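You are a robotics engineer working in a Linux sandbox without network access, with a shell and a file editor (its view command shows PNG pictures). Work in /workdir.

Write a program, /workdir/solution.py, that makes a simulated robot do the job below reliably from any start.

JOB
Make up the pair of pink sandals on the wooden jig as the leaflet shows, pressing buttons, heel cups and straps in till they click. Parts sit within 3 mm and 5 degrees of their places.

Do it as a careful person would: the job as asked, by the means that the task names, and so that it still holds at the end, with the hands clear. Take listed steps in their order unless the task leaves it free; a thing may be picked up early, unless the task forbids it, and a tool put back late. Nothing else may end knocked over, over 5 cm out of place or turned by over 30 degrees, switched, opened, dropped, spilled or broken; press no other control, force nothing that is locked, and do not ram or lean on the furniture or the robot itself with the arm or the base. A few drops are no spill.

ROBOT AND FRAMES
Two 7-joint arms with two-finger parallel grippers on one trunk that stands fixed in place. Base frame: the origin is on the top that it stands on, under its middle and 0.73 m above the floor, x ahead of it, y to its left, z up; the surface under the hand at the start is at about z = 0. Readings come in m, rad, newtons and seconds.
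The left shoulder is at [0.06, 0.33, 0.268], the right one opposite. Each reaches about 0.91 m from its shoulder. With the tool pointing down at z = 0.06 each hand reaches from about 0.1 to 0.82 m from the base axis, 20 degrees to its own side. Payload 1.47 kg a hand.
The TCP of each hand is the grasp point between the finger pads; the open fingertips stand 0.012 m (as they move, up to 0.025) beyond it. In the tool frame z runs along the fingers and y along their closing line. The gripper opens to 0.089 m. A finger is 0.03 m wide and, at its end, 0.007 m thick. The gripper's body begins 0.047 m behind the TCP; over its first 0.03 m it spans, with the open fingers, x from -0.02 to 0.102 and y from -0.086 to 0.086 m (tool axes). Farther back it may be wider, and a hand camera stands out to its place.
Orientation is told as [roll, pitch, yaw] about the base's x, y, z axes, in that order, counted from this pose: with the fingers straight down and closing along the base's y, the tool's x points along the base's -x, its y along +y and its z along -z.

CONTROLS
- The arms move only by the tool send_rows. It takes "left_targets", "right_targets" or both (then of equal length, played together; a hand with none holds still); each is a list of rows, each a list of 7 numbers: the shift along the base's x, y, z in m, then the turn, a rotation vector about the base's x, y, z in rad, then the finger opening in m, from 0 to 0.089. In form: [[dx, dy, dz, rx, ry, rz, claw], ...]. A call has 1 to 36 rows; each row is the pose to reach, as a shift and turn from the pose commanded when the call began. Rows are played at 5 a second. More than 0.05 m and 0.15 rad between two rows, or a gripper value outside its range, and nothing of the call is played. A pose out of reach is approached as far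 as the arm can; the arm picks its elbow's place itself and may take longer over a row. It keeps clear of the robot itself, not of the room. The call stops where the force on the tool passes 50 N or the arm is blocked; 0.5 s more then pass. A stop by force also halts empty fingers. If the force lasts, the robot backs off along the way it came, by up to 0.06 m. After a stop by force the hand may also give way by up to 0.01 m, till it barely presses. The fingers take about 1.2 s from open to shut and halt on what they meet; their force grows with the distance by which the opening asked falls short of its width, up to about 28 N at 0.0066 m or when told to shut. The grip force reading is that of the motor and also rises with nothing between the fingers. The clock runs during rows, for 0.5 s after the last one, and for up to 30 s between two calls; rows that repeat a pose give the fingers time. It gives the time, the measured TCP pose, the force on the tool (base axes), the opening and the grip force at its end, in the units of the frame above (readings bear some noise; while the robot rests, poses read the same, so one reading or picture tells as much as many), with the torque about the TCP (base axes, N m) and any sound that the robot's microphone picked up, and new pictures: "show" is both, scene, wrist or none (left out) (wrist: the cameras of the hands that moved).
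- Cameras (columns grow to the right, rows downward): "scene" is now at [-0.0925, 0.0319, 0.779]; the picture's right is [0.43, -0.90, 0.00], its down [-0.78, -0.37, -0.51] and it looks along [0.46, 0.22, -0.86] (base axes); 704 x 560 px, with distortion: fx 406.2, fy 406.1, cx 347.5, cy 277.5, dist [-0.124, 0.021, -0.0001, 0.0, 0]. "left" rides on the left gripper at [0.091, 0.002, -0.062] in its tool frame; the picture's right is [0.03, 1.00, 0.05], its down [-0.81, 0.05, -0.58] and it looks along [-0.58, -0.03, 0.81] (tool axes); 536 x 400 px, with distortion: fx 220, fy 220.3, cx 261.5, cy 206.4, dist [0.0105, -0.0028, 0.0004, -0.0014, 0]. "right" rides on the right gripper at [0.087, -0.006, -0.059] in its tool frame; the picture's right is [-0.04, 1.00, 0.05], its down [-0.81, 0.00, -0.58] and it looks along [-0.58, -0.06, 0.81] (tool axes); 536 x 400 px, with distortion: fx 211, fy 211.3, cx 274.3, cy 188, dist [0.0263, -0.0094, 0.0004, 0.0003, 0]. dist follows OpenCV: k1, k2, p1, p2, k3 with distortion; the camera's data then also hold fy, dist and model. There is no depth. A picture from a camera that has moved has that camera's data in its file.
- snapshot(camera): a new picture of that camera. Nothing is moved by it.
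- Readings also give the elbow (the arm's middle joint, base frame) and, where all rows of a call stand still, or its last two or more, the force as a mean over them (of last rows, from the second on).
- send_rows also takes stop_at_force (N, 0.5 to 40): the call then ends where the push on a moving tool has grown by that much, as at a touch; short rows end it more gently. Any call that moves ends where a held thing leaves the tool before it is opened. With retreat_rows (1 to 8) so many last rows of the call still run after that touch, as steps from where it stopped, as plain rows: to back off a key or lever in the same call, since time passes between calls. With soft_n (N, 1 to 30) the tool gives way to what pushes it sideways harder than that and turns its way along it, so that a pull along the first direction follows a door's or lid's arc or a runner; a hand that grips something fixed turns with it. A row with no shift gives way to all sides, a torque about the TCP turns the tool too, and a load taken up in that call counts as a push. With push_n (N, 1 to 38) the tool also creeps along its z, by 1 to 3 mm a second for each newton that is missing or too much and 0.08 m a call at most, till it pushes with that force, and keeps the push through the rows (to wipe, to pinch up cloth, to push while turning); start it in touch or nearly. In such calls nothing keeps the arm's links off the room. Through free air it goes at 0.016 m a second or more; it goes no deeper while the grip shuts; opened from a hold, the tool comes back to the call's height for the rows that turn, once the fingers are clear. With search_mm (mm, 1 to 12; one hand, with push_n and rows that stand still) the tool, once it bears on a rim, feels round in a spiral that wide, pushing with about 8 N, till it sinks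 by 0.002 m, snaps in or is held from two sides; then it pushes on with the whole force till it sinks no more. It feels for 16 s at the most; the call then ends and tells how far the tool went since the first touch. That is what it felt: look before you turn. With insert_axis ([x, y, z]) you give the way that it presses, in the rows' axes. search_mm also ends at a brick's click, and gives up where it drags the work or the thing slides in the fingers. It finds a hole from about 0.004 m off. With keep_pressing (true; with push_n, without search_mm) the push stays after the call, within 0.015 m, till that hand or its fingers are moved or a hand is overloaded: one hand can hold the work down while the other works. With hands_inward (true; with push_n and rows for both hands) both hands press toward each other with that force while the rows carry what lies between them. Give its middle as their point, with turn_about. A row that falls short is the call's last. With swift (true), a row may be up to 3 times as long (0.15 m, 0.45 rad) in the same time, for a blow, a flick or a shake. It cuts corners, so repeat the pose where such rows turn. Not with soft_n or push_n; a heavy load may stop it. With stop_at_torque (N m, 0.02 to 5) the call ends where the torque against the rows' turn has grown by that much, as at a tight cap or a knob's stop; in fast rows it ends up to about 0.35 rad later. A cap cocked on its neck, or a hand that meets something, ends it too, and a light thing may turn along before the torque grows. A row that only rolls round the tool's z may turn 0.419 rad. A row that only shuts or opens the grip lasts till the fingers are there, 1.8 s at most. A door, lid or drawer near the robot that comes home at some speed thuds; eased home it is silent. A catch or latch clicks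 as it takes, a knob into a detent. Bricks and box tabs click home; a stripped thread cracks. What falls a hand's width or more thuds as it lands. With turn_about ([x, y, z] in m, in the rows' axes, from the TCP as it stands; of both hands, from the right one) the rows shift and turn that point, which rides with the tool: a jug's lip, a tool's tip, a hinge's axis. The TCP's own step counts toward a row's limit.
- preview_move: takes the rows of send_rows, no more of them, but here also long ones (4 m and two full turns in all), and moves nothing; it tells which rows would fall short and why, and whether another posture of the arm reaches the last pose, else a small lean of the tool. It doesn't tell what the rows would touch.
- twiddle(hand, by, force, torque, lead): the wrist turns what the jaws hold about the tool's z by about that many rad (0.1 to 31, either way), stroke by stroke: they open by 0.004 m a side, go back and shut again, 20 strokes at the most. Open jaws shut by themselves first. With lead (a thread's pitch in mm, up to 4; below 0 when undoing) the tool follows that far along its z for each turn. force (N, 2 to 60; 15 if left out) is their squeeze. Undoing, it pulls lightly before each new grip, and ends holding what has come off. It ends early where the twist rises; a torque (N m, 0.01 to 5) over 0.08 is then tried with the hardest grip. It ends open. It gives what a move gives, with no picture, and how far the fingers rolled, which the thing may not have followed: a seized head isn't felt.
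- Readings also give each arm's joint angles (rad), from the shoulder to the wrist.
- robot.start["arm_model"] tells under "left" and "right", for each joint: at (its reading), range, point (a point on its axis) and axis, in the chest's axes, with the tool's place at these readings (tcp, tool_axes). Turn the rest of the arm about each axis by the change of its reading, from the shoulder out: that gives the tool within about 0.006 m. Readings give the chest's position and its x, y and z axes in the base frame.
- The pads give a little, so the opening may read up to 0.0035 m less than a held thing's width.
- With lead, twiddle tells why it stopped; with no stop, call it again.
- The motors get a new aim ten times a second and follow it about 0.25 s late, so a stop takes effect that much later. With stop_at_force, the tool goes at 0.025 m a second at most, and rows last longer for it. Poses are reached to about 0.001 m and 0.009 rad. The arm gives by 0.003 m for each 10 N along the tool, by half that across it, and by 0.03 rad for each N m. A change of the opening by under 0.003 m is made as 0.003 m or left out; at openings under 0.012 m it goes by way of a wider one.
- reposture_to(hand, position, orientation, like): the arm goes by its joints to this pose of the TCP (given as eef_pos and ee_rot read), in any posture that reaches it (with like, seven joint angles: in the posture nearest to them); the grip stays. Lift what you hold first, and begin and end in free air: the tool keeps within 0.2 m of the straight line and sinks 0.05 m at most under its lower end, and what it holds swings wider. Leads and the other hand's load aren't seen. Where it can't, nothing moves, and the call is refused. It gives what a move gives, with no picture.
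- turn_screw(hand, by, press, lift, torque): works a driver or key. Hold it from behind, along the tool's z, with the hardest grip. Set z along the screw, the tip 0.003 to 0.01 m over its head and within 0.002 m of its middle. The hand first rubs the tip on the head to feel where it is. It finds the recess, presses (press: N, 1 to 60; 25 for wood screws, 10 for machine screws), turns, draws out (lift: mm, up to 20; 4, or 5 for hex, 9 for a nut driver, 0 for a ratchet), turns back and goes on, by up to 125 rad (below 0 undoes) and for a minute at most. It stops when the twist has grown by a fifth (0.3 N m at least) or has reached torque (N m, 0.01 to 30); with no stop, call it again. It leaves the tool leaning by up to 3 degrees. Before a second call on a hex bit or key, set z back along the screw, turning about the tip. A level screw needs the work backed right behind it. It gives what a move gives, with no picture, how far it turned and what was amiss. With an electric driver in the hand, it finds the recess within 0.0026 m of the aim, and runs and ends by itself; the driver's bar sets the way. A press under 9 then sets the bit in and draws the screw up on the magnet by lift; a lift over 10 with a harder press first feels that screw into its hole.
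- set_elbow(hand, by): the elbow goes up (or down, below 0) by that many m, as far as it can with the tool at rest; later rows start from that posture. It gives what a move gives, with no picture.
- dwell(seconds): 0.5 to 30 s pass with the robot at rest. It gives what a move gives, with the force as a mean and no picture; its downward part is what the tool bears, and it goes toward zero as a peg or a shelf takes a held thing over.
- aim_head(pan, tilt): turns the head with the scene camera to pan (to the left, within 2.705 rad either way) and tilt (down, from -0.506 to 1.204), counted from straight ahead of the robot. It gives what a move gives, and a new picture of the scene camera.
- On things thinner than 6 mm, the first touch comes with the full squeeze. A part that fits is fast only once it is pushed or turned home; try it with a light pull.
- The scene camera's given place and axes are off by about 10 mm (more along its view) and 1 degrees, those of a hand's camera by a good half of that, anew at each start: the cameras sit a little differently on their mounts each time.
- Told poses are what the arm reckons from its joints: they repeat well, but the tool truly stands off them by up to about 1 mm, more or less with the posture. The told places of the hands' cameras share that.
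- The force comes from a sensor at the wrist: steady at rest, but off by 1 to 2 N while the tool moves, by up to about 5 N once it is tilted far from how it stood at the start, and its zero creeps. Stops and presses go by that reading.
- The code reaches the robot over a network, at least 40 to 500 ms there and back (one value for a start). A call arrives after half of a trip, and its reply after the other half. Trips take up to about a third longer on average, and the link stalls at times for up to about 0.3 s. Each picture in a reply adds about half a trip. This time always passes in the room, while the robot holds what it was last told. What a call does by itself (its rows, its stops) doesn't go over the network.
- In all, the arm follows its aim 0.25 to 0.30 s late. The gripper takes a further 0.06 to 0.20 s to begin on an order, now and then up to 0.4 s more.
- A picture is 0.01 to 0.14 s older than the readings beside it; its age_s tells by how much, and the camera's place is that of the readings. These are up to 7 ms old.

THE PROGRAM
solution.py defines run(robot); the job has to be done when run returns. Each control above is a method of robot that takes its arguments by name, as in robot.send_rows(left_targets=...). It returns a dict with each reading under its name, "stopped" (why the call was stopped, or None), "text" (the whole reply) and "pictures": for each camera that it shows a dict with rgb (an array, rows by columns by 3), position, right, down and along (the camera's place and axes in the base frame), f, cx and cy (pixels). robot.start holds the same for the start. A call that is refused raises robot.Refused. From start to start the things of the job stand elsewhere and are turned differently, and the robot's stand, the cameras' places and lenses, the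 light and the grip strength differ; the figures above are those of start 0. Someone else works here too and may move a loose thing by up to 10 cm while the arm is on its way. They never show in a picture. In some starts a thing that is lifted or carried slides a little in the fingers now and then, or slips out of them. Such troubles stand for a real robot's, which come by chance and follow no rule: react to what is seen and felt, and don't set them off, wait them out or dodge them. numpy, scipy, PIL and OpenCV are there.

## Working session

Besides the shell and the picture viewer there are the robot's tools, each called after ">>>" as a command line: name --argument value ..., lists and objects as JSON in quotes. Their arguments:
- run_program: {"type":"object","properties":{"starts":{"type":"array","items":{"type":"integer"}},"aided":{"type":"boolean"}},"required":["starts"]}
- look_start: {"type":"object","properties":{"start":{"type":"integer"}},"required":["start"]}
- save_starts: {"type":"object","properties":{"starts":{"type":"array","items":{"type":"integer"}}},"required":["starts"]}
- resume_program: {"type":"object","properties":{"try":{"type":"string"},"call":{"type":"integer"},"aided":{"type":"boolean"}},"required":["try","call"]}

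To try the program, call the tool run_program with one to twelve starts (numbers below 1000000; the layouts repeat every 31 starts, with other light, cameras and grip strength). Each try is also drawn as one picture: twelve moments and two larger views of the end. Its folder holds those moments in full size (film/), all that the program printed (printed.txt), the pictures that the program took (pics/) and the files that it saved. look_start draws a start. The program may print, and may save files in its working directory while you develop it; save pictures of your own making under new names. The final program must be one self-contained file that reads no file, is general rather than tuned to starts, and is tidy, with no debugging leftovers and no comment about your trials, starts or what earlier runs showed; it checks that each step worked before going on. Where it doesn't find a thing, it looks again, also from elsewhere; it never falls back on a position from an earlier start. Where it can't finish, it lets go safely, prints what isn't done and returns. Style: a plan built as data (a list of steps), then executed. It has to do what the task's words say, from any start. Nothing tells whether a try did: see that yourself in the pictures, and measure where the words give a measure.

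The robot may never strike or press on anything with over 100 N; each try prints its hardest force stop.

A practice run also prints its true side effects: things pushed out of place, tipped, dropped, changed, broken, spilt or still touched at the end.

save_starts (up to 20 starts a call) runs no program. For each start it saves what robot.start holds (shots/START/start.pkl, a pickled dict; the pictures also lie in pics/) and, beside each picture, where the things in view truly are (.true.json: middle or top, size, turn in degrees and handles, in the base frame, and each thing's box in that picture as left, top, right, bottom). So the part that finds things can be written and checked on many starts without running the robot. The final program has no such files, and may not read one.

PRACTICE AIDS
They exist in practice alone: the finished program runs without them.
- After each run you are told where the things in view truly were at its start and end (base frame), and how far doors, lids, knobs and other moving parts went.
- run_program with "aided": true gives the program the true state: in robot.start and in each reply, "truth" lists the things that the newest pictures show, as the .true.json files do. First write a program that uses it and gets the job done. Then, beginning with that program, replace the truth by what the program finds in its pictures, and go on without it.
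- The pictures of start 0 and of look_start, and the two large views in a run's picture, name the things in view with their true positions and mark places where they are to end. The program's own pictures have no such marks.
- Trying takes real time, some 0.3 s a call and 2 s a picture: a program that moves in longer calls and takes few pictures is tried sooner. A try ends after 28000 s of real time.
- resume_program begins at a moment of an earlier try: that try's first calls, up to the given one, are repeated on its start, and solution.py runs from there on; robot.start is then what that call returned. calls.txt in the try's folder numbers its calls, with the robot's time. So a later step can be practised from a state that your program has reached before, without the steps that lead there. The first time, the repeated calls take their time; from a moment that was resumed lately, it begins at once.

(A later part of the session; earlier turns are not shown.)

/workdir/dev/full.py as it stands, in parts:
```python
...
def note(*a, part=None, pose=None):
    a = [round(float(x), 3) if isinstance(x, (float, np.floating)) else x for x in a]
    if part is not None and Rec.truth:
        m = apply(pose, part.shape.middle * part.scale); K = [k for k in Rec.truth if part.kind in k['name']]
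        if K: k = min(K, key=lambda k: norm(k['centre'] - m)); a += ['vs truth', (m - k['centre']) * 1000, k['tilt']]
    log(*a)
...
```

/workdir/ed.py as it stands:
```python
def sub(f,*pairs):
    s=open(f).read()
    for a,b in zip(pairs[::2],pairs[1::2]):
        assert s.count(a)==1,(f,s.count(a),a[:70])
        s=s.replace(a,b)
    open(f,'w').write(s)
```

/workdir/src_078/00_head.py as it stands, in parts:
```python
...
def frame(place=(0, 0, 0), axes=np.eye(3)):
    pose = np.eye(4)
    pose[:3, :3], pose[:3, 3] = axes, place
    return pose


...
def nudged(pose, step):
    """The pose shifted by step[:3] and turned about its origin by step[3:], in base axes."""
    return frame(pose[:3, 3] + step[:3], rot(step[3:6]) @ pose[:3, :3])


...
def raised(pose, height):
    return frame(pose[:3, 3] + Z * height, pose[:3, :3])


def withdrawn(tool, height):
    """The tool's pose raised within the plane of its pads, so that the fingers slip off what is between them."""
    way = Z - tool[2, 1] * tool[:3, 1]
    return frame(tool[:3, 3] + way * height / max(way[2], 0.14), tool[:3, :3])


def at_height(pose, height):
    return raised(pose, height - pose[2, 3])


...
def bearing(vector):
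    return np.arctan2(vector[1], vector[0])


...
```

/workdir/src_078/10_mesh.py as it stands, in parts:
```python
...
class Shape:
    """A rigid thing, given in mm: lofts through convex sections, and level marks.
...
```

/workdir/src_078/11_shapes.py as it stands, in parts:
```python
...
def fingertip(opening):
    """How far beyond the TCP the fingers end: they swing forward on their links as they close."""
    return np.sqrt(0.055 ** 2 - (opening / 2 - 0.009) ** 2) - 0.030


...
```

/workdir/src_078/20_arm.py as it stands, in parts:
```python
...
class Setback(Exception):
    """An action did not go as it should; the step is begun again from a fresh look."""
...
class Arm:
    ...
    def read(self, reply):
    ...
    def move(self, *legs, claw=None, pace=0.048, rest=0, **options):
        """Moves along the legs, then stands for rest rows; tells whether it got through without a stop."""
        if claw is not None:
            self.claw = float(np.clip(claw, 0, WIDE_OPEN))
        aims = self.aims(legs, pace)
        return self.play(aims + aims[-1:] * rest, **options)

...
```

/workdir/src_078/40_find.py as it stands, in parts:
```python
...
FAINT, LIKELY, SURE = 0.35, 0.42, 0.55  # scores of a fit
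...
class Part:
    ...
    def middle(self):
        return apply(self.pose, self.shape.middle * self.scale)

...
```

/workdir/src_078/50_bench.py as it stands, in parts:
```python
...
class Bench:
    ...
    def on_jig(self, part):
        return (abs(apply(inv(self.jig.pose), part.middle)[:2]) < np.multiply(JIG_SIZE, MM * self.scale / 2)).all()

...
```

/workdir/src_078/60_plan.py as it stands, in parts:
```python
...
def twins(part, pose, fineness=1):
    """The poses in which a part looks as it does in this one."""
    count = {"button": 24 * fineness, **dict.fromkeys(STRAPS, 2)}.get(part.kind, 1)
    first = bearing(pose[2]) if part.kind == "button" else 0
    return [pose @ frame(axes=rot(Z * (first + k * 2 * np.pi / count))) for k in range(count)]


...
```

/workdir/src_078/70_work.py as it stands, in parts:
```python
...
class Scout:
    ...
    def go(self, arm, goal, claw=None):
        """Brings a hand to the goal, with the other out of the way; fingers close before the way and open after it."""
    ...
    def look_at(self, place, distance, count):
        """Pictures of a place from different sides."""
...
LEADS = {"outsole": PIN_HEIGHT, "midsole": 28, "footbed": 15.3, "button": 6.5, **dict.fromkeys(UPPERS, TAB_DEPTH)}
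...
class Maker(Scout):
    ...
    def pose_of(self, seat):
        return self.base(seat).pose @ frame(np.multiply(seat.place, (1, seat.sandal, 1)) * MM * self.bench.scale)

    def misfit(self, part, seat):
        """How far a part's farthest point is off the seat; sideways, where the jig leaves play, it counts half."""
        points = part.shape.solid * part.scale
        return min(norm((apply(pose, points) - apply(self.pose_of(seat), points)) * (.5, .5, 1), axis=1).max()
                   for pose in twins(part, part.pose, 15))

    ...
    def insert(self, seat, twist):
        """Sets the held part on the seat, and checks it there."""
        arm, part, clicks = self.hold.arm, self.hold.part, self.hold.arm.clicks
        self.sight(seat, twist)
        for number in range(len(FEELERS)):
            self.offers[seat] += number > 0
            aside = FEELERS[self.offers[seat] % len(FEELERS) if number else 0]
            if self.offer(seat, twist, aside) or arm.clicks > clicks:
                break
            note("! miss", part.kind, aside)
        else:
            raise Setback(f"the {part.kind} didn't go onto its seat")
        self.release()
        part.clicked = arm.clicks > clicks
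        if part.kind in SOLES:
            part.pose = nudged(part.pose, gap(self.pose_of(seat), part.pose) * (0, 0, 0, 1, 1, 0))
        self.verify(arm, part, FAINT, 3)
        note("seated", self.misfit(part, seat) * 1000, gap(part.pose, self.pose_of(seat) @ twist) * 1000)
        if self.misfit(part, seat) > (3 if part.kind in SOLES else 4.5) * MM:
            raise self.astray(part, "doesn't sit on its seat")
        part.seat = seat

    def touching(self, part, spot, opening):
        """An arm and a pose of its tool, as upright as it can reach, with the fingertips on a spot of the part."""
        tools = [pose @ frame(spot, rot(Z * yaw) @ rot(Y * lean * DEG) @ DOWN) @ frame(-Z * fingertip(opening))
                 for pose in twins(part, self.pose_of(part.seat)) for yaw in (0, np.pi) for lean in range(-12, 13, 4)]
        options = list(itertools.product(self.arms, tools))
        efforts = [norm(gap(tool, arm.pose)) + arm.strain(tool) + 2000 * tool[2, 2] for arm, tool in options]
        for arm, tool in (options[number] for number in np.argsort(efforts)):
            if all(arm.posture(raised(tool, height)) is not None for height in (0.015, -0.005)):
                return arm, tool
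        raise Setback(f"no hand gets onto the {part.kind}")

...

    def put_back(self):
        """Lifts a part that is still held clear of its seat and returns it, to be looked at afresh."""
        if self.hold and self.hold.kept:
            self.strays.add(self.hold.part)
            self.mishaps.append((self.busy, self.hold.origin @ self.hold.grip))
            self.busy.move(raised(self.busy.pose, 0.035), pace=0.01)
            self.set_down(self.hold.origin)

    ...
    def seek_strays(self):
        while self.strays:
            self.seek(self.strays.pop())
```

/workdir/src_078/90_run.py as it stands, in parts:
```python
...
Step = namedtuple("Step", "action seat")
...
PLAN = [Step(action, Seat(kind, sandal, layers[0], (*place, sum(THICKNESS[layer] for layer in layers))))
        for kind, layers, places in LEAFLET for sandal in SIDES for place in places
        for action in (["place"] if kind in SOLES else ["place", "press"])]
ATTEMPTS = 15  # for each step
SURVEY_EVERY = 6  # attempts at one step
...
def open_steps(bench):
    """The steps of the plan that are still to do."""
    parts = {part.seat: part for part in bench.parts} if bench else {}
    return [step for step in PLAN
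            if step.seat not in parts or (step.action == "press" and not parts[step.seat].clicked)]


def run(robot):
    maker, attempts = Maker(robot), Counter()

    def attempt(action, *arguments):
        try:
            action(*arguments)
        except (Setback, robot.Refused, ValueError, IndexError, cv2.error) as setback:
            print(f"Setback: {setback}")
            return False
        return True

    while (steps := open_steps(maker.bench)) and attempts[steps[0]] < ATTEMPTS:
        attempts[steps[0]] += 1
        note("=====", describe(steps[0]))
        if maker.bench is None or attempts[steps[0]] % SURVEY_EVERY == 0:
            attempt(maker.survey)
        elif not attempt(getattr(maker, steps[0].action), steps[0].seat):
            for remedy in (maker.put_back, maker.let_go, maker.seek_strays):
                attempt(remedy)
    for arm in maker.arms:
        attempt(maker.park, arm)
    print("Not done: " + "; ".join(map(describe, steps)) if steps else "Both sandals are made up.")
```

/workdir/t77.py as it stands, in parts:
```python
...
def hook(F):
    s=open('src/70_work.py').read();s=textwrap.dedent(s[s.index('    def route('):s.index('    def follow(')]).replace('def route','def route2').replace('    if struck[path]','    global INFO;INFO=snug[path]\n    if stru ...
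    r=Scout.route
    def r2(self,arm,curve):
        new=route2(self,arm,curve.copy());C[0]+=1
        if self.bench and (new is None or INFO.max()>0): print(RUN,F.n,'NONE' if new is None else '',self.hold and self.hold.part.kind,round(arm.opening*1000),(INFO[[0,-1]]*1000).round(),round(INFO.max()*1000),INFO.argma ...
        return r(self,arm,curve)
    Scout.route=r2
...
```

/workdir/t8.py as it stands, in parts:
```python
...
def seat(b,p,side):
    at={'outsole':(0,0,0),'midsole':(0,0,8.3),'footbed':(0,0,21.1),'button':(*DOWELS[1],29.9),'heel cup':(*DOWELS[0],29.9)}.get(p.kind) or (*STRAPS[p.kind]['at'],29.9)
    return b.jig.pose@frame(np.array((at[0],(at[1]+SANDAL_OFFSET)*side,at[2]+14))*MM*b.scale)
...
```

View /workdir/v/a.png

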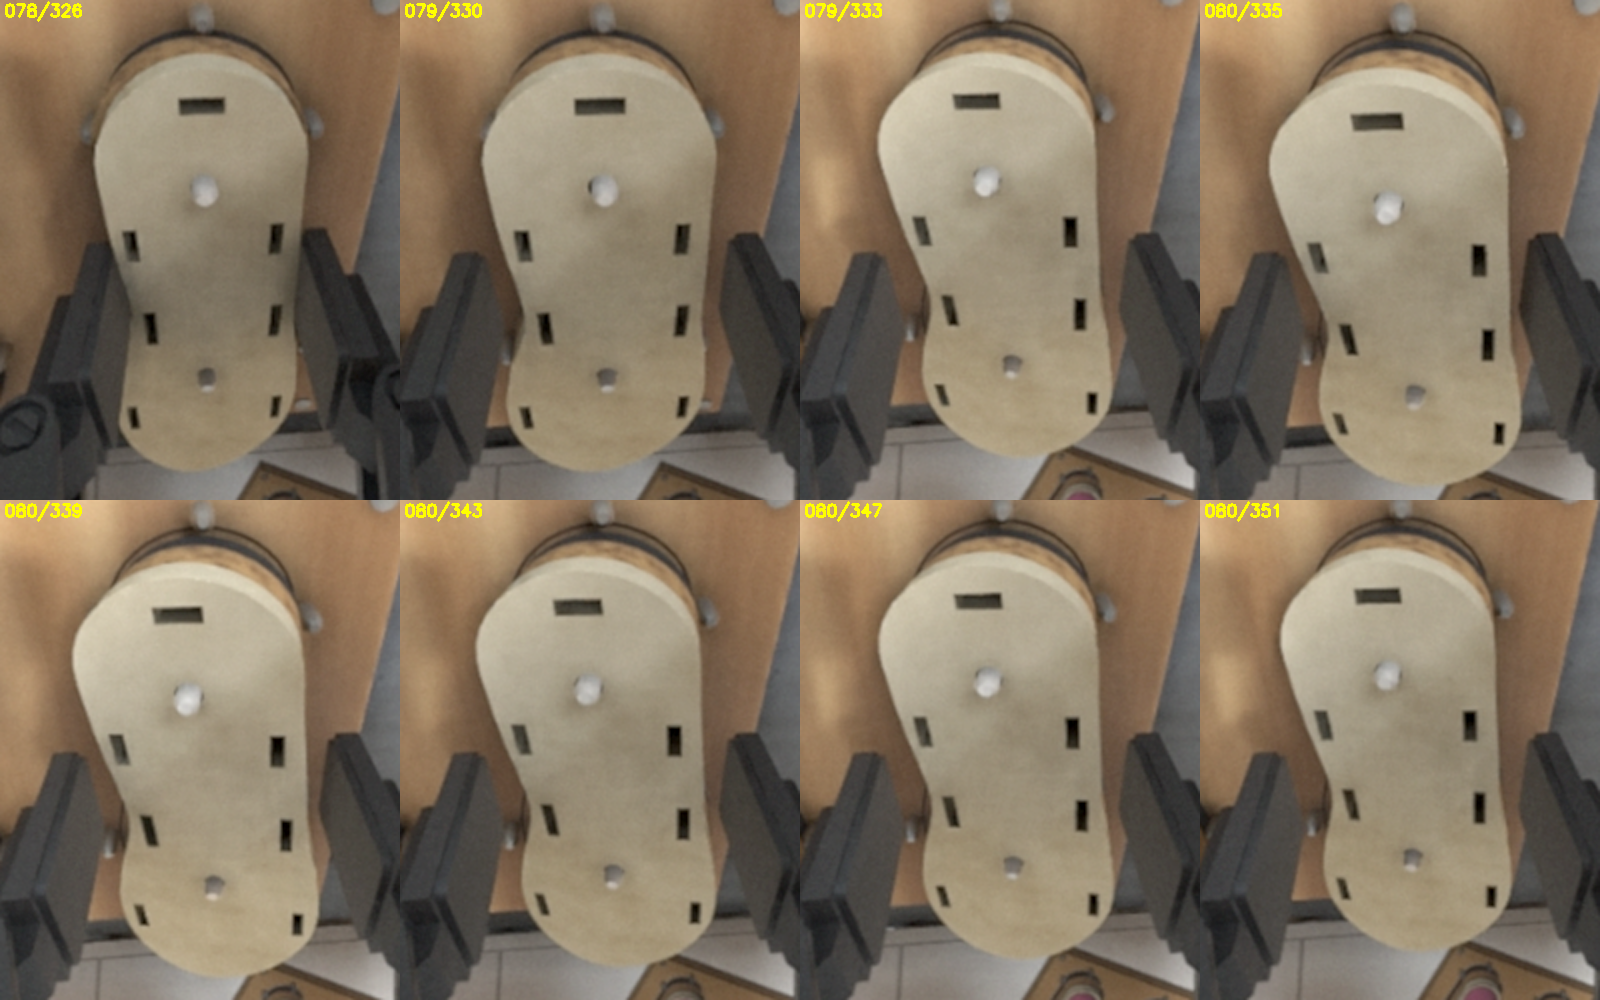

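```bash
cd /workdir && cp final_078.py solution.py; cat src/00_head.py src/10_mesh.py src/11_shapes.py; sed -n 1,60p src/40_find.py; grep -n "def hand_points" -A22 src/*.py | cut -d- -f3-
```

```text
"""Makes up the pair of pink sandals on the wooden jig.

The hand cameras are calibrated from a survey of the bench. Every part is then found by fitting its
shape to the pictures, measured again in the fingers, set on its seat, checked there and, if it
snaps, pressed till it clicks. A part that can't go straight to its seat, because it lies on its
side or beyond the reach of a hand, is first put down on a free spot and taken anew.
"""
import functools
import itertools
from collections import Counter, namedtuple

import cv2
import numpy as np
from scipy import fft, ndimage, sparse
from scipy.spatial import KDTree
from scipy.spatial.transform import Rotation

MM, DEG = 0.001, np.pi / 180
X, Y, Z = np.eye(3)
norm = np.linalg.norm


# ---------------------------------------------------------------- poses (4 x 4 matrices)

def rot(vector):
    return cv2.Rodrigues(np.array(vector, float))[0]


def rotvec(matrix):
    return Rotation.from_matrix(matrix[:3, :3]).as_rotvec()


def frame(place=(0, 0, 0), axes=np.eye(3)):
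    pose = np.eye(4)
    pose[:3, :3], pose[:3, 3] = axes, place
    return pose


def inv(pose):
    return frame(-pose[:3, :3].T @ pose[:3, 3], pose[:3, :3].T)


def apply(pose, points):
    return np.asarray(points) @ pose[:3, :3].T + pose[:3, 3]


def nudged(pose, step):
    """The pose shifted by step[:3] and turned about its origin by step[3:], in base axes."""
    return frame(pose[:3, 3] + step[:3], rot(step[3:6]) @ pose[:3, :3])


def gap(goal, pose):
    """The step that nudges pose into goal."""
    return np.r_[goal[:3, 3] - pose[:3, 3], rotvec(goal[:3, :3] @ pose[:3, :3].T)]


def raised(pose, height):
    return frame(pose[:3, 3] + Z * height, pose[:3, :3])


def withdrawn(tool, height):
    """The tool's pose raised within the plane of its pads, so that the fingers slip off what is between them."""
    way = Z - tool[2, 1] * tool[:3, 1]
    return frame(tool[:3, 3] + way * height / max(way[2], 0.14), tool[:3, :3])


def at_height(pose, height):
    return raised(pose, height - pose[2, 3])


def unit(vectors):
    return vectors / np.maximum(norm(vectors, axis=-1, keepdims=True), 1e-12)


def levelling(up):
    """The shortest turn that makes this direction vertical."""
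    axis = np.cross(up, Z)
    return rot((unit(axis) if norm(axis) > 1e-6 else Y) * np.arctan2(norm(axis), up[2]))


def bearing(vector):
    return np.arctan2(vector[1], vector[0])


def wrapped(angle):
    return (angle + np.pi) % (2 * np.pi) - np.pi


# ---------------------------------------------------------------- shapes

# For each material, the mix of red, green and blue in which it stands out from what lies around it.
CHANNELS = {"pink": (.6, -1, .4), "teal": (-.8, .6, .2), "cork": (.8, 0, -.8), "cream": (.5, .3, -.3),
            "black": (-.7, -.7, -.6), "white": (0, .4, .3), "gold": (.3, .4, -.7), "hole": (-.3, -.3, 0),
            "dowel": (-.3, 0, 1), "wood": (.8, 0, -.8), "line": (-.6, -.6, 0), "unseen": (0, 0, 0)}
MATERIALS = list(CHANNELS)
MIXES = np.array(list(CHANNELS.values()), np.float32)


class Shape:
    """A rigid thing, given in mm: lofts through convex sections, and level marks.

    A loft is of one material, or has one for each side of its sections. A mark runs anticlockwise,
    seen from the side that it faces.
    """

    def __init__(self, lofts, marks=()):
        points, faces, stuff = [], [], []
        for material, sections in lofts:
            sections = np.array(sections, float)
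            count, corners = sections.shape[:2]
            index = np.arange(count * corners).reshape(count, corners)
            beside = np.roll(index, -1, 1)
            loft = [np.stack([index[:-1], beside[:-1], beside[1:]], -1).reshape(-1, 3),
                    np.stack([index[:-1], beside[1:], index[1:]], -1).reshape(-1, 3),
                    [index[0, [0, k + 1, k]] for k in range(1, corners - 1)],
                    [index[-1, [0, k, k + 1]] for k in range(1, corners - 1)]]
            loft, flat = np.vstack(loft), sections.reshape(-1, 3)
            if np.linalg.det(flat[loft]).sum() < 0:
                loft = loft[:, ::-1]
            faces += list(loft + len(points))
            coat = np.resize([MATERIALS.index(name) for name in material.split()], corners)
            stuff += list(coat) * (2 * count - 2) + [coat[0]] * (2 * corners - 4)
            points += list(flat)
        self.solid = np.array(points) * MM
        sides = {}
        for number, face in enumerate(faces):
            for k in range(3):
                sides[face[k - 1], face[k]] = number
        edges = [(a, b, face, sides[b, a], stuff[face]) for (a, b), face in sides.items() if a < b]
        for material, loop in marks:
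            index = len(points) + np.arange(len(loop))
            upward = int(np.cross(loop, np.roll(loop, -1, 0))[:, 2].sum() > 0)
            edges += [(a, b, -1, upward, MATERIALS.index(material)) for a, b in zip(index, np.roll(index, -1))]
            points += list(loop)
        self.points, self.faces, self.stuff = np.array(points) * MM, np.array(faces), np.array(stuff)
        self.edges = np.array(edges)
        a, b, c = self.points[self.faces].transpose(1, 0, 2)
        normals = unit(np.cross(b - a, c - a))
        self.creases = (normals[self.edges[:, 2]] * normals[self.edges[:, 3]]).sum(1) < 0.4
        self.middle = (self.solid.min(0) + self.solid.max(0)) / 2
        self.radius = norm(self.solid - self.middle, axis=1).max()
        areas = np.cumsum(norm(np.cross(b - a, c - a), axis=1))
        drawn = np.searchsorted(areas, np.linspace(0, areas[-1], 1000)[1:-1])
        shares = np.random.default_rng(0).dirichlet((1, 1, 1), len(drawn))
        self.skin = np.einsum("nk,nkj->nj", shares, self.points[self.faces[drawn]])
        self.skin_stuff, self.skin_normals = self.stuff[drawn], normals[drawn]


def oblong(x, y, z, length, width):
    return [(x + i * length / 2, y + j * width / 2, z) for i, j in ((1, 1), (-1, 1), (-1, -1), (1, -1))]


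def circle(x, y, z, radius, corners=16):
    return [(x + radius * np.cos(a), y + radius * np.sin(a), z)
            for a in np.arange(corners) * 2 * np.pi / corners + np.pi / 2]


# The kit at scale 1, in mm, for the left sandal: x runs from the heel to the toe, y to the outer side.
OUTLINE = np.array([
    (-87.3, 1.0), (-85.2, 11.5), (-79.4, 20.4), (-70.5, 26.4), (-60, 27.9), (-45, 28.4), (-30, 29.3),
    (-15, 29.8), (-2, 31.1), (12, 33.5), (28, 35.2), (43, 34.8), (57.1, 30.8), (70.3, 23.2), (80.4, 13.6),
    (85.8, 4.6), (87.7, -4), (85.7, -12.9), (79.3, -21.4), (68.2, -29), (55.1, -33.6), (41, -35.3),
    (27, -33.9), (12, -30.1), (0.1, -26), (-9, -23.5), (-17, -23), (-30, -24.3), (-45, -25.8), (-60, -26.3),
    (-70.6, -25.1), (-79.7, -18.8), (-85.3, -9.7)])
THICKNESS = {"jig": 14.0, "rack": 12.6, "outsole": 8.3, "midsole": 12.8, "footbed": 8.8}
DOWELS, DOWEL_TOP = [(-58.1, 0.7), (18.3, 0.7)], 36.4
JIG_SIZE, RACK_SIZE, SANDAL_OFFSET = (210.3, 236.2), (71.6, 266.5), 59.95
LEAFLET_SIZE = 147, 415, 269  # how far it leans back, its width and its height
PINS, PIN_HEIGHT = [(-91.5, 1), (-61.7, 32), (-61.7, -30.5), (36.5, 39.3), (36.5, -39.3), (92, -4)], 11
TAB_DEPTH, CUP_RADIUS, CUP_TAB = 7.6, 20.85, 17.85
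STRAPS = {"buckle strap": dict(at=(-6.8, 3.25), span=20.87, rise=35.9, top=44.5),
          "flower strap": dict(at=(42.15, -0.2), span=28.68, rise=23.6, top=33.6)}
SOLES = ("outsole", "midsole", "footbed")
UPPERS = ("heel cup", "buckle strap", "flower strap")
LEFT, RIGHT = SIDES = 1, -1


def outline(side):
    """The sole's rim as a smooth loop that begins and ends at the heel."""
    ahead = np.roll(OUTLINE, -1, 0)
    halfway = (9 * (OUTLINE + ahead) - np.roll(OUTLINE, 1, 0) - np.roll(ahead, -1, 0)) / 16
    return np.stack([halfway, ahead], 1).reshape(-1, 2) * (1, side)


def sole_shape(kind, side):
    rim, top = outline(side), THICKNESS[kind]
    body = [[(*a, 0), (*a, top), (*b, top), (*b, 0)] for a, b in zip(rim[:len(OUTLINE)], rim[::-1])]
    if kind == "outsole":
        profile = (top, 3.05), (DOWEL_TOP - 2.5, 3.05), (DOWEL_TOP, 2)
        dowels = [("dowel", [circle(x, y * side, z, radius, 10) for z, radius in profile]) for x, y in DOWELS]
        return Shape([("black", body)] + dowels)
    holes = [circle(x, y * side, top, 3.35) for x, y in DOWELS]
    if kind == "footbed":
        x, y = DOWELS[0]
        holes.append(oblong(x - CUP_RADIUS, y * side, top, 3.8, 10.8))
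        for sign in (1, -1):
            holes.append(oblong(x + CUP_TAB, y * side + sign * CUP_RADIUS, top, 10.8, 3.8))
            holes += [oblong(strap["at"][0], strap["at"][1] * side + sign * strap["span"], top, 14.8, 3.8)
                      for strap in STRAPS.values()]
    return Shape([("cork" if kind == "midsole" else "cream", body)], [("hole", hole) for hole in holes])


def jig_shape():
    top = THICKNESS["jig"]
    lines = [("line", [(x, y + side * SANDAL_OFFSET, top) for x, y in outline(side)[::-side]]) for side in SIDES]
    pins = [("unseen", [circle(x, (y + SANDAL_OFFSET) * side, z, 3, 6) for z in (top, top + PIN_HEIGHT)])
            for x, y in PINS for side in SIDES]
    return Shape([("wood", [oblong(-0.3, 0, z, *JIG_SIZE) for z in (0, top)])] + pins, lines)


def tab(x, y, length, width):
    taper = (2.6, 2) if length > width else (2, 2.6)
    return "pink", [oblong(x, y, 0, length, width), oblong(x, y, -4.6, length, width),
                    oblong(x, y, -TAB_DEPTH, length - taper[0], width - taper[1])]


def strap_shape(kind):
    span, rise, top = (STRAPS[kind][key] for key in ("span", "rise", "top"))
    angles = np.linspace(0, np.pi, 23)
    arch = np.c_[np.cos(angles), np.sin(angles)]
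    arch /= (abs(arch) ** 2.5).sum(1, keepdims=True) ** 0.4
    normals = unit(np.sign(arch) * abs(arch) ** 1.5 / (span, rise))
    band = [[(x, *(point + normal * out)) for x, out, _ in oblong(0, 0, 0, 19, 4.2)]
            for point, normal in zip(arch * (span, rise), normals)]
    if kind == "buckle strap":
        ornament = "gold", [oblong(0, 0, z, 17.9, 19.3) for z in (37, top)]
    else:
        ornament = "white", [circle(0, 0, z, radius, 12) for z, radius in ((25.9, 10.6), (32.2, 10.6), (top, 8.2))]
    return Shape([("pink", band), ornament, tab(0, span, 13.9, 3.3), tab(0, -span, 13.9, 3.3)])


def cup_shape():
    angles = np.r_[0, 0, np.linspace(0, np.pi, 15), np.pi, np.pi] + np.pi / 2
    normals = np.c_[np.cos(angles), np.sin(angles)]
    path = normals * CUP_RADIUS + np.outer(np.r_[24, 12, np.zeros(15), 12, 24], (1, 0))
    heights = np.interp(path[:, 0], (-CUP_RADIUS, 0, 24), (34.6, 29.7, 17.8))
    wall = [[(*(point + normal * out), z)
             for z, out in ((0, -2.2), (0, 2.1), (top - 2.1, 1.9), (top, 2.1), (top, -1.8), (top - 2.1, -2))]
            for point, normal, top in zip(path, normals, heights)]
    return Shape([("pink pink white white white pink", wall), tab(-CUP_RADIUS, 0, 3.2, 10),
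                  tab(CUP_TAB, CUP_RADIUS, 10, 3.2), tab(CUP_TAB, -CUP_RADIUS, 10, 3.2)])


def button_shape():
    profile = (0, 11.4), (7, 11.4), (9, 8), (9.7, 3)
    return Shape([("teal", [circle(0, 0, z, radius, 20) for z, radius in profile])],
                 [("hole", circle(0, 0, 0, 3.35)[::-1])])


# Shapes by kind and side; the side is 0 for parts that fit either sandal.
SHAPES = {(kind, side): sole_shape(kind, side) for kind in SOLES for side in SIDES}
SHAPES.update({(kind, 0): strap_shape(kind) for kind in STRAPS})
SHAPES.update({("heel cup", 0): cup_shape(), ("button", 0): button_shape(), ("jig", 0): jig_shape()})
SHAPES["rack", 0] = Shape([("wood", [oblong(0, 0, z, *RACK_SIZE) for z in (0, THICKNESS["rack"])])])
SHAPES["leaflet", 0] = Shape([("white", [oblong(x + 2, 0, z, 4, LEAFLET_SIZE[1])
                                         for x, z in ((0, 0), LEAFLET_SIZE[::2])])])

WIDE_OPEN = 0.089
PLAY = 5 * MM  # between a part and each finger that is about to close on it


def fingertip(opening):
    """How far beyond the TCP the fingers end: they swing forward on their links as they close."""
    return np.sqrt(0.055 ** 2 - (opening / 2 - 0.009) ** 2) - 0.030


def hand_shape(opening):
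    """What the gripper hides from its own camera, in the tool's frame."""
    tip, inner = fingertip(opening) / MM, opening / MM / 2
    lofts = [("unseen", [oblong(0, 0, -44, 44, 70), oblong(0, 0, -70, 70, 100), oblong(0, 0, -130, 80, 110)])]
    for sign in (1, -1):
        profile = (tip + 1.5, 0, 8), (tip - 18, 0, 10), (tip - 30, 0, 17), (tip - 52, 0, 35), (tip - 68, -20, 35)
        finger = [oblong(0, sign * (inner + (a + b) / 2), z, 33, b - a + 1) for z, a, b in profile]
        lofts.append(("unseen", finger + [oblong(0, sign * 35, -95, 33, 60)]))
    return Shape(lofts)


def hand_points(width):
    """Points on the fingers, as they close on this width, and on the rest of the hand, in the tool's frame."""
    tip, inner, play = fingertip(width) / MM, width / MM / 2, PLAY / MM

    def section(back, thickness, across, along):
        return [(x, sign * (inner + y), tip - back) for sign in (1, -1)
                for y in np.linspace(play + thickness, 1, across) for x in np.linspace(-15, 15, along)]

    fingers = section(0, 7.5, 4, 9) + section(8, 8.5, 3, 3) + section(18, 10, 3, 3) + section(30, 17, 3, 3)
    body = section(41, 28, 2, 3) + section(52, 41, 3, 3) + section(68, 41, 1, 3)
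    body += oblong(0, 0, -47, 40, 60) + oblong(0, 0, -72, 60, 100) + oblong(0, 0, -100, 40, 130)
    body += [point for z in (-95, -130, -170, -210, -250, -295) for point in circle(0, 0, z, 42, 8)]
    body += oblong(93, 0, -48, 26, 32) + oblong(103, 0, -72, 36, 32) + [(93, 0, -45), (70, 0, -75)]
    return np.array(fingers) * MM, np.array(body) * MM


# ---------------------------------------------------------------- finding the jig and the parts

FAINT, LIKELY, SURE = 0.35, 0.42, 0.55  # scores of a fit
COLOURED = {"pink": UPPERS, "teal": ("button",)}

# The ways in which each kind of part comes to rest: its own direction that then points up.
RESTS = {"outsole": [Z], "midsole": [Z, -Z], "footbed": [Z, -Z], "heel cup": [Z, X, -X, unit((-0.44, 0, -0.9))],
         **dict.fromkeys(("button", *STRAPS), [Z, X, -Z])}
# The heights and leans at which soles are looked for: flat on the bench, propped on other things, overturned.
LEVELS = [(0.01, [0 * X])] + [(height, [0 * X, .25 * X, -.25 * X, .17 * Y, -.17 * Y]) for height in (.022, .036, .05)]
LEVELS += [(height, np.outer((2.45, -2.45, 2.2, -2.2, 2.7, -2.7), X)) for height in (.03, .045)]
LEVELS += [(height, np.outer((np.pi, 2.9, -2.9), X)) for height in (.01, .03)]


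class Part:
    """A part of the kit or of the bench, and where it was last seen. Once fitted, a part has its seat."""

    def __init__(self, kind, side, fit):
        self.kind, self.side, self.shape = kind, side, SHAPES[kind, side]
        self.pose, self.scale = fit.pose, fit.scale
        self.score = fit.score * min(1, fit.count / (2 * self.shape.radius / MM))  # a mere glimpse proves little
        self.evidence = (self.score - FAINT) * fit.count
        self.seat, self.clicked = None, False

    @property
    def middle(self):
        return apply(self.pose, self.shape.middle * self.scale)

    @property
    def skin(self):
        return apply(self.pose, self.shape.skin * self.scale)

    @property
    def triangles(self):
        return apply(self.pose, self.shape.points * self.scale)[self.shape.faces]


def cover(view, parts):
    """The pixels of a view that these parts take up, with a small margin."""
    mask = sum((view.shadow(part.shape, part.pose, part.scale) for part in parts), np.zeros_like(view.free))
    return cv2.dilate(mask, np.ones((5, 5))) > 0


def grounded(part, views, table, screens=()):
    """The part let down onto the bare top, unless it clearly lies on something else."""
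    pose, lean = part.pose, 0.0003 / part.shape.radius
    if part.kind not in UPPERS and abs(pose[2, 2]) > 0.9:
        pose = frame(pose[:3, 3], levelling(pose[:3, 2] * pose[2, 2]) @ pose[:3, :3])
    lift = apply(pose, part.shape.solid * part.scale)[:, 2].min() - table
    slack = (.004, .004, .0002, lean, lean, .04 * (part.kind != "button"), 0)
    fit = Fit(views, part.shape, raised(pose, -lift), part.scale, slack, screens=screens)
    lowered = Part(part.kind, part.side, fit)
    racked = part.kind in UPPERS and pose[2, 2] > 0.98
    if lift < (0.007 if part.kind == "button" else 0.002) or (lowered.score > 0.8 * part.score and not racked):
        return lowered
    return part


def best_views(views, place, count):
    """The views that show the place from nearest and steepest."""
src/11_shapes.py:121:def hand_points(width):
    """Points on the fingers, as they close on this width, and on the rest of the hand, in the tool's frame."""
    tip, inner, play = fingertip(width) / MM, width / MM / 2, PLAY / MM

    def section(back, thickness, across, along):
        return [(x, sign * (inner + y), tip - back) for sign in (1, -1)
                for y in np.linspace(play + thickness, 1, across) for x in np.linspace(-15, 15, along)]

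    fingers = section(0, 7.5, 4, 9) + section(8, 8.5, 3, 3) + section(18, 10, 3, 3) + section(30, 17, 3, 3)
    body = section(41, 28, 2, 3) + section(52, 41, 3, 3) + section(68, 41, 1, 3)
    body += oblong(0, 0, -47, 40, 60) + oblong(0, 0, -72, 60, 100) + oblong(0, 0, -100, 40, 130)
    body += [point for z in (-95, -130, -170, -210, -250, -295) for point in circle(0, 0, z, 42, 8)]
    body += oblong(93, 0, -48, 26, 32) + oblong(103, 0, -72, 36, 32) + [(93, 0, -45), (70, 0, -75)]
    return np.array(fingers) * MM, np.array(body) * MM
```

```bash
cd /workdir && python - <<'E'
from ed import sub
sub('src/10_mesh.py','''        points, faces, stuff = [], [], []
''','''        self.makings, points, faces, stuff = (lofts, marks), [], [], []
''','''def oblong(''','''def joined(pieces):
    """One shape made of several, each given with its place in mm."""
    return Shape(*([(material, np.add(points, place)) for shape, place in pieces
                    for material, points in shape.makings[k]] for k in (0, 1)))


def oblong(''')
sub('src/40_find.py','self.seat, self.clicked = None, False','self.seat, self.home = None, False')
s=open('src/70_work.py').read().replace('part.clicked','part.home');open('src/70_work.py','w').write(s)
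sub('src/70_work.py','''    def touching(self, part, spot, opening):
        """An arm and a pose of its tool, as upright as it can reach, with the fingertips on a spot of the part."""
        tools = [pose @ frame(spot, rot(Z * yaw) @ rot(Y * lean * DEG) @ DOWN) @ frame(-Z * fingertip(opening))
                 for pose in twins(part, self.pose_of(part.seat)) for yaw in (0, np.pi) for lean in range(-12, 13, 4)]
''','''    def touching(self, part, spot, opening, closing=Y):
        """An arm and a pose of its tool, as upright as it can reach, with the fingertips at a spot of the part."""
        yaws = bearing(closing) + np.array([-0.5, 0.5]) * np.pi
        tools = [pose @ frame(spot, rot(Z * yaw) @ rot(Y * lean * DEG) @ DOWN) @ frame(-Z * fingertip(opening))
                 for pose in twins(part, self.pose_of(part.seat)) for yaw in yaws for lean in range(-12, 13, 4)]
''','''    def put_back(self):
''','''    def arrange(self, parts, pose):
        """Notes that the outsole, which is the first of the parts, has this pose, with the others on their seats."""
        for part in parts:
            part.pose = self.pose_of(part.seat) if part is not parts[0] else pose

    def locate(self, parts):
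        """Finds in new pictures where the fitted parts of a sandal lie, taken as one thing."""
        def best(guesses):
            return max((Fit(views, shape, guess, scale, (.005, .005, .004, .08, .05, .08, 0), screens=screens)
                        for guess in guesses), key=lambda fit: fit.score)

        scale, last, nest = self.bench.scale, parts[0].pose, self.pose_of(parts[0].seat)
        self.arrange(parts, last)
        shape = joined([(part.shape, (inv(last) @ part.pose)[:3, 3] / MM / scale) for part in parts])
        others = [part for part in self.bench.parts if part not in parts and self.bench.on_jig(part)]
        views, screens = self.look_at(parts[0].middle, 0.22, 3), [part.triangles for part in others]
        fit = best([last, nest])
        note("! steady", fit.score, fit.count, gap(fit.pose, nest) * 1000)
        if fit.score < 0.9:
            shifts = itertools.product((-15, -5, 5, 15), (-12, 0, 12), (-0.2, 0, 0.2))
            moved = best([nest @ frame(np.multiply((x, y, 5), MM), rot(Z * yaw)) for x, y, yaw in shifts])
            note("! moved", moved.score, moved.count, gap(moved.pose, nest) * 1000)
            fit = moved if moved.score > fit.score + 0.05 else fit
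        note("", dump=(views, shape, screens, nest, scale, others))
        if fit.score < LIKELY:
            raise Setback("a sandal can't be made out on the jig")
        self.arrange(parts, fit.pose)

    def shift(self, outsole, goal):
        """Takes a sandal by the waist of its midsole, lifts it over the pins and sets it down in this pose."""
        pinch, size = PINCHES["midsole", outsole.side][0], MM * outsole.scale
        arm, tool = self.touching(outsole, np.r_[pinch.middle[:2], 11] * size, pinch.width * size, pinch.closing)
        tool, wide = outsole.pose @ inv(self.pose_of(outsole.seat)) @ tool, pinch.width * size + 3 * PLAY
        self.go(arm, withdrawn(tool, 0.085), wide)
        arm.move(tool, pace=0.005, stop_at_force=6)
        note("down", gap(arm.pose, tool) * 1000, arm.force)
        if norm(gap(arm.pose, tool)[:3]) < 5 * MM:
            tool = goal @ inv(outsole.pose) @ arm.pose
            arm.move(claw=pinch.width * size - 8 * MM)
            over = raised(tool, PIN_HEIGHT * size + 2 * MM)
            arm.move(at_height(arm.pose, over[2, 3]), over, pace=0.004, stop_at_force=10)
            note("over", arm.opening * 1000, gap(arm.pose, over) * 1000, arm.force)
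            arm.move(tool, pace=0.002, stop_at_force=7)
            note("set", gap(arm.pose, tool) * 1000, arm.force)
            arm.move(claw=wide)
        arm.move(withdrawn(arm.pose, 0.085), pace=0.012)

    def straighten(self, seat):
        """Checks that the seat's sandal still lies between the jig's pins, and sets it back there if it doesn't."""
        parts = [part for part in self.bench.parts if part.seat and part.seat.sandal == seat.sandal]
        parts.sort(key=lambda part: list(LEADS).index(part.kind))
        for _ in range(3 * (len(parts) > 1)):
            outsole, nest = parts[0], self.pose_of(parts[0].seat)
            self.locate(parts)
            outsole.home = self.misfit(outsole, outsole.seat) < 5 * MM
            note("! located", self.misfit(outsole, outsole.seat) * 1000, part=outsole, pose=outsole.pose)
            if outsole.home:
                self.arrange(parts, nudged(outsole.pose, gap(nest, outsole.pose) * (0, 0, 1, 1, 1, 0)))
                return
            self.strays |= {part for part in self.bench.parts if not part.seat and self.bench.on_jig(part)}
            self.shift(outsole, nest)
            self.arrange(parts, nest)
            self.seek_strays()

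    def put_back(self):
''')
sub('src/90_run.py','''ATTEMPTS = 15''','''PLAN += [Step("straighten", step.seat) for step in PLAN if step.seat.kind == "outsole"]
ATTEMPTS = 15''','''(step.action == "press" and not parts[step.seat].clicked)''','''(step.action != "place" and not parts[step.seat].home)''','''                attempt(remedy)
''','''                attempt(remedy)
            attempt(maker.straighten, steps[0].seat)
''')
E
cat dev/full.py; sed -n 1,60p src/25_view.py; cat build.py
```

```text
import sys
def note(*a, part=None, pose=None):
    a = [round(float(x), 3) if isinstance(x, (float, np.floating)) else x for x in a]
    if part is not None and Rec.truth:
        m = apply(pose, part.shape.middle * part.scale); K = [k for k in Rec.truth if part.kind in k['name']]
        if K: k = min(K, key=lambda k: norm(k['centre'] - m)); a += ['vs truth', (m - k['centre']) * 1000, k['tilt']]
    log(*a)
_print, _run = print, run
def print(*a, **k):
    if k: return _print(*a, **k)
    log('PRINT', *a)
    if sys.exc_info()[0] not in (None, Setback): log(traceback.format_exc()[-700:])
    if not str(a[0]).startswith(('Setback', '  ')): _print(str(a[0])[:100])
def run(robot):
    t = time.time()
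    try: _run(Rec(robot))
    except Exception: log(traceback.format_exc()); raise
    finally: log('real', time.time() - t, 'cpu', time.process_time())
# ---------------------------------------------------------------- pictures and calibration

def told_camera(picture):
    return frame(picture["position"], rot(rotvec(np.c_[picture["right"], picture["down"], picture["along"]])))


class Grid:
    """Square cells between two corners in the xy plane of a pose; x runs along the first index."""

    def __init__(self, low, high, step, pose=np.eye(4)):
        self.pose, self.step = pose @ frame((*low, 0)), step
        self.size = tuple(round((b - a) / step) for a, b in zip(low, high))

    def places(self, cells):
        return cells * self.step @ self.pose[:3, :2].T + self.pose[:3, 3]

    def cells(self, places):
        cells = (places - self.pose[:3, 3]) @ self.pose[:3, :2] / self.step + 0.5
        return cells.astype(np.int32).clip(0, np.subtract(self.size, 1))

    def hull(self, places):
        """The cells that lie among these places."""
        corners = cv2.convexHull(self.cells(places)[:, ::-1].copy())
        return cv2.fillConvexPoly(np.zeros(self.size, np.uint8), corners, 1) > 0


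class View:
    """A hand camera's picture, freed of lens distortion, and where it was taken from."""

    def __init__(self, arm, picture):
        self.arm, self.hand = arm, hand_shape(arm.opening)
        self.lens = np.array([[picture["f"], 0, picture["cx"] - 0.5],
                              [0, picture.get("fy", picture["f"]), picture["cy"] - 0.5], [0, 0, 1]])
        height, width = picture["rgb"].shape[:2]
        warp = cv2.initUndistortRectifyMap(self.lens, np.array(picture.get("dist", np.zeros(5))), None,
                                           self.lens, (width, height), cv2.CV_32FC1)
        self.raw = cv2.remap(picture["rgb"], *warp, cv2.INTER_CUBIC, borderMode=cv2.BORDER_REPLICATE)
        self.filled = (warp[0] > 0) & (warp[0] < width - 1) & (warp[1] > 0) & (warp[1] < height - 1)
        self.told = told_camera(picture) @ inv(arm.told_mount)
        self.jacobian = arm.chain(arm.joints)[2]
        self.features = None
        self.update()

    def update(self):
        """Takes up the arm's present calibration."""
        self.tool = nudged(self.told, self.jacobian @ self.arm.joint_errors)
        self.pose = self.tool @ self.arm.mount
        self.eye = self.pose[:3, 3]
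        self.rgb = cv2.GaussianBlur(self.raw * self.arm.gains, (0, 0), 0.6)
        free = self.filled & (self.shadow(self.hand, self.tool, 1) == 0)
        self.free = cv2.erode(free.astype(np.uint8), np.ones((5, 5)), borderValue=0)
        pixels = np.indices(free.shape)[::-1, 2::4, 2::4]
        steepness = -unit(self.rays(pixels.reshape(2, -1).T))[:, 2].reshape(pixels.shape[1:]).astype(np.float32)
        self.steepness = (cv2.resize(steepness, free.shape[::-1]) - 0.3).clip(0) * self.free

    def project(self, points):
        seen = (points - self.eye) @ (self.pose[:3, :3] @ self.lens.T)
        return seen[..., :2] / np.maximum(seen[..., 2:], 1e-3)

    def rays(self, pixels):
import glob,sys
# build.py [-n MAXPREFIX] [dev files...]
a=sys.argv[1:]; top='99'
if a[:1]==['-n']: top=a[1]; a=a[2:]
s=''.join(open(f).read() for f in sorted(glob.glob('src/*.py')) if f[4:6]<=top).rstrip('\n')+'\n'
if not a:
    import ast
    drop={k for n in ast.walk(ast.parse(s)) if isinstance(n,ast.Expr) and isinstance(n.value,ast.Call) and getattr(n.value.func,'id','')=='note' for k in range(n.lineno,n.end_lineno+1)}
    s=''.join(l for k,l in enumerate(s.splitlines(True),1) if k not in drop)
for f in a: s+='\n\n'+open(f).read()
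open('solution.py','w').write(s); compile(s,'solution.py','exec'); print(s.count('\n'),'lines')
import dis,builtins,types
def walk(c):
    yield c
    for k in c.co_consts:
        if isinstance(k,types.CodeType): yield from walk(k)
code=compile(s,'solution.py','exec'); g={'__name__':'x'}; exec(code,g)
miss={i.argval for c in walk(code) for i in dis.get_instructions(c) if i.opname=='LOAD_GLOBAL' and i.argval not in g and not hasattr(builtins,i.argval)}
print('UNDEFINED',miss) if miss else print('names ok', 'run' in g)
```

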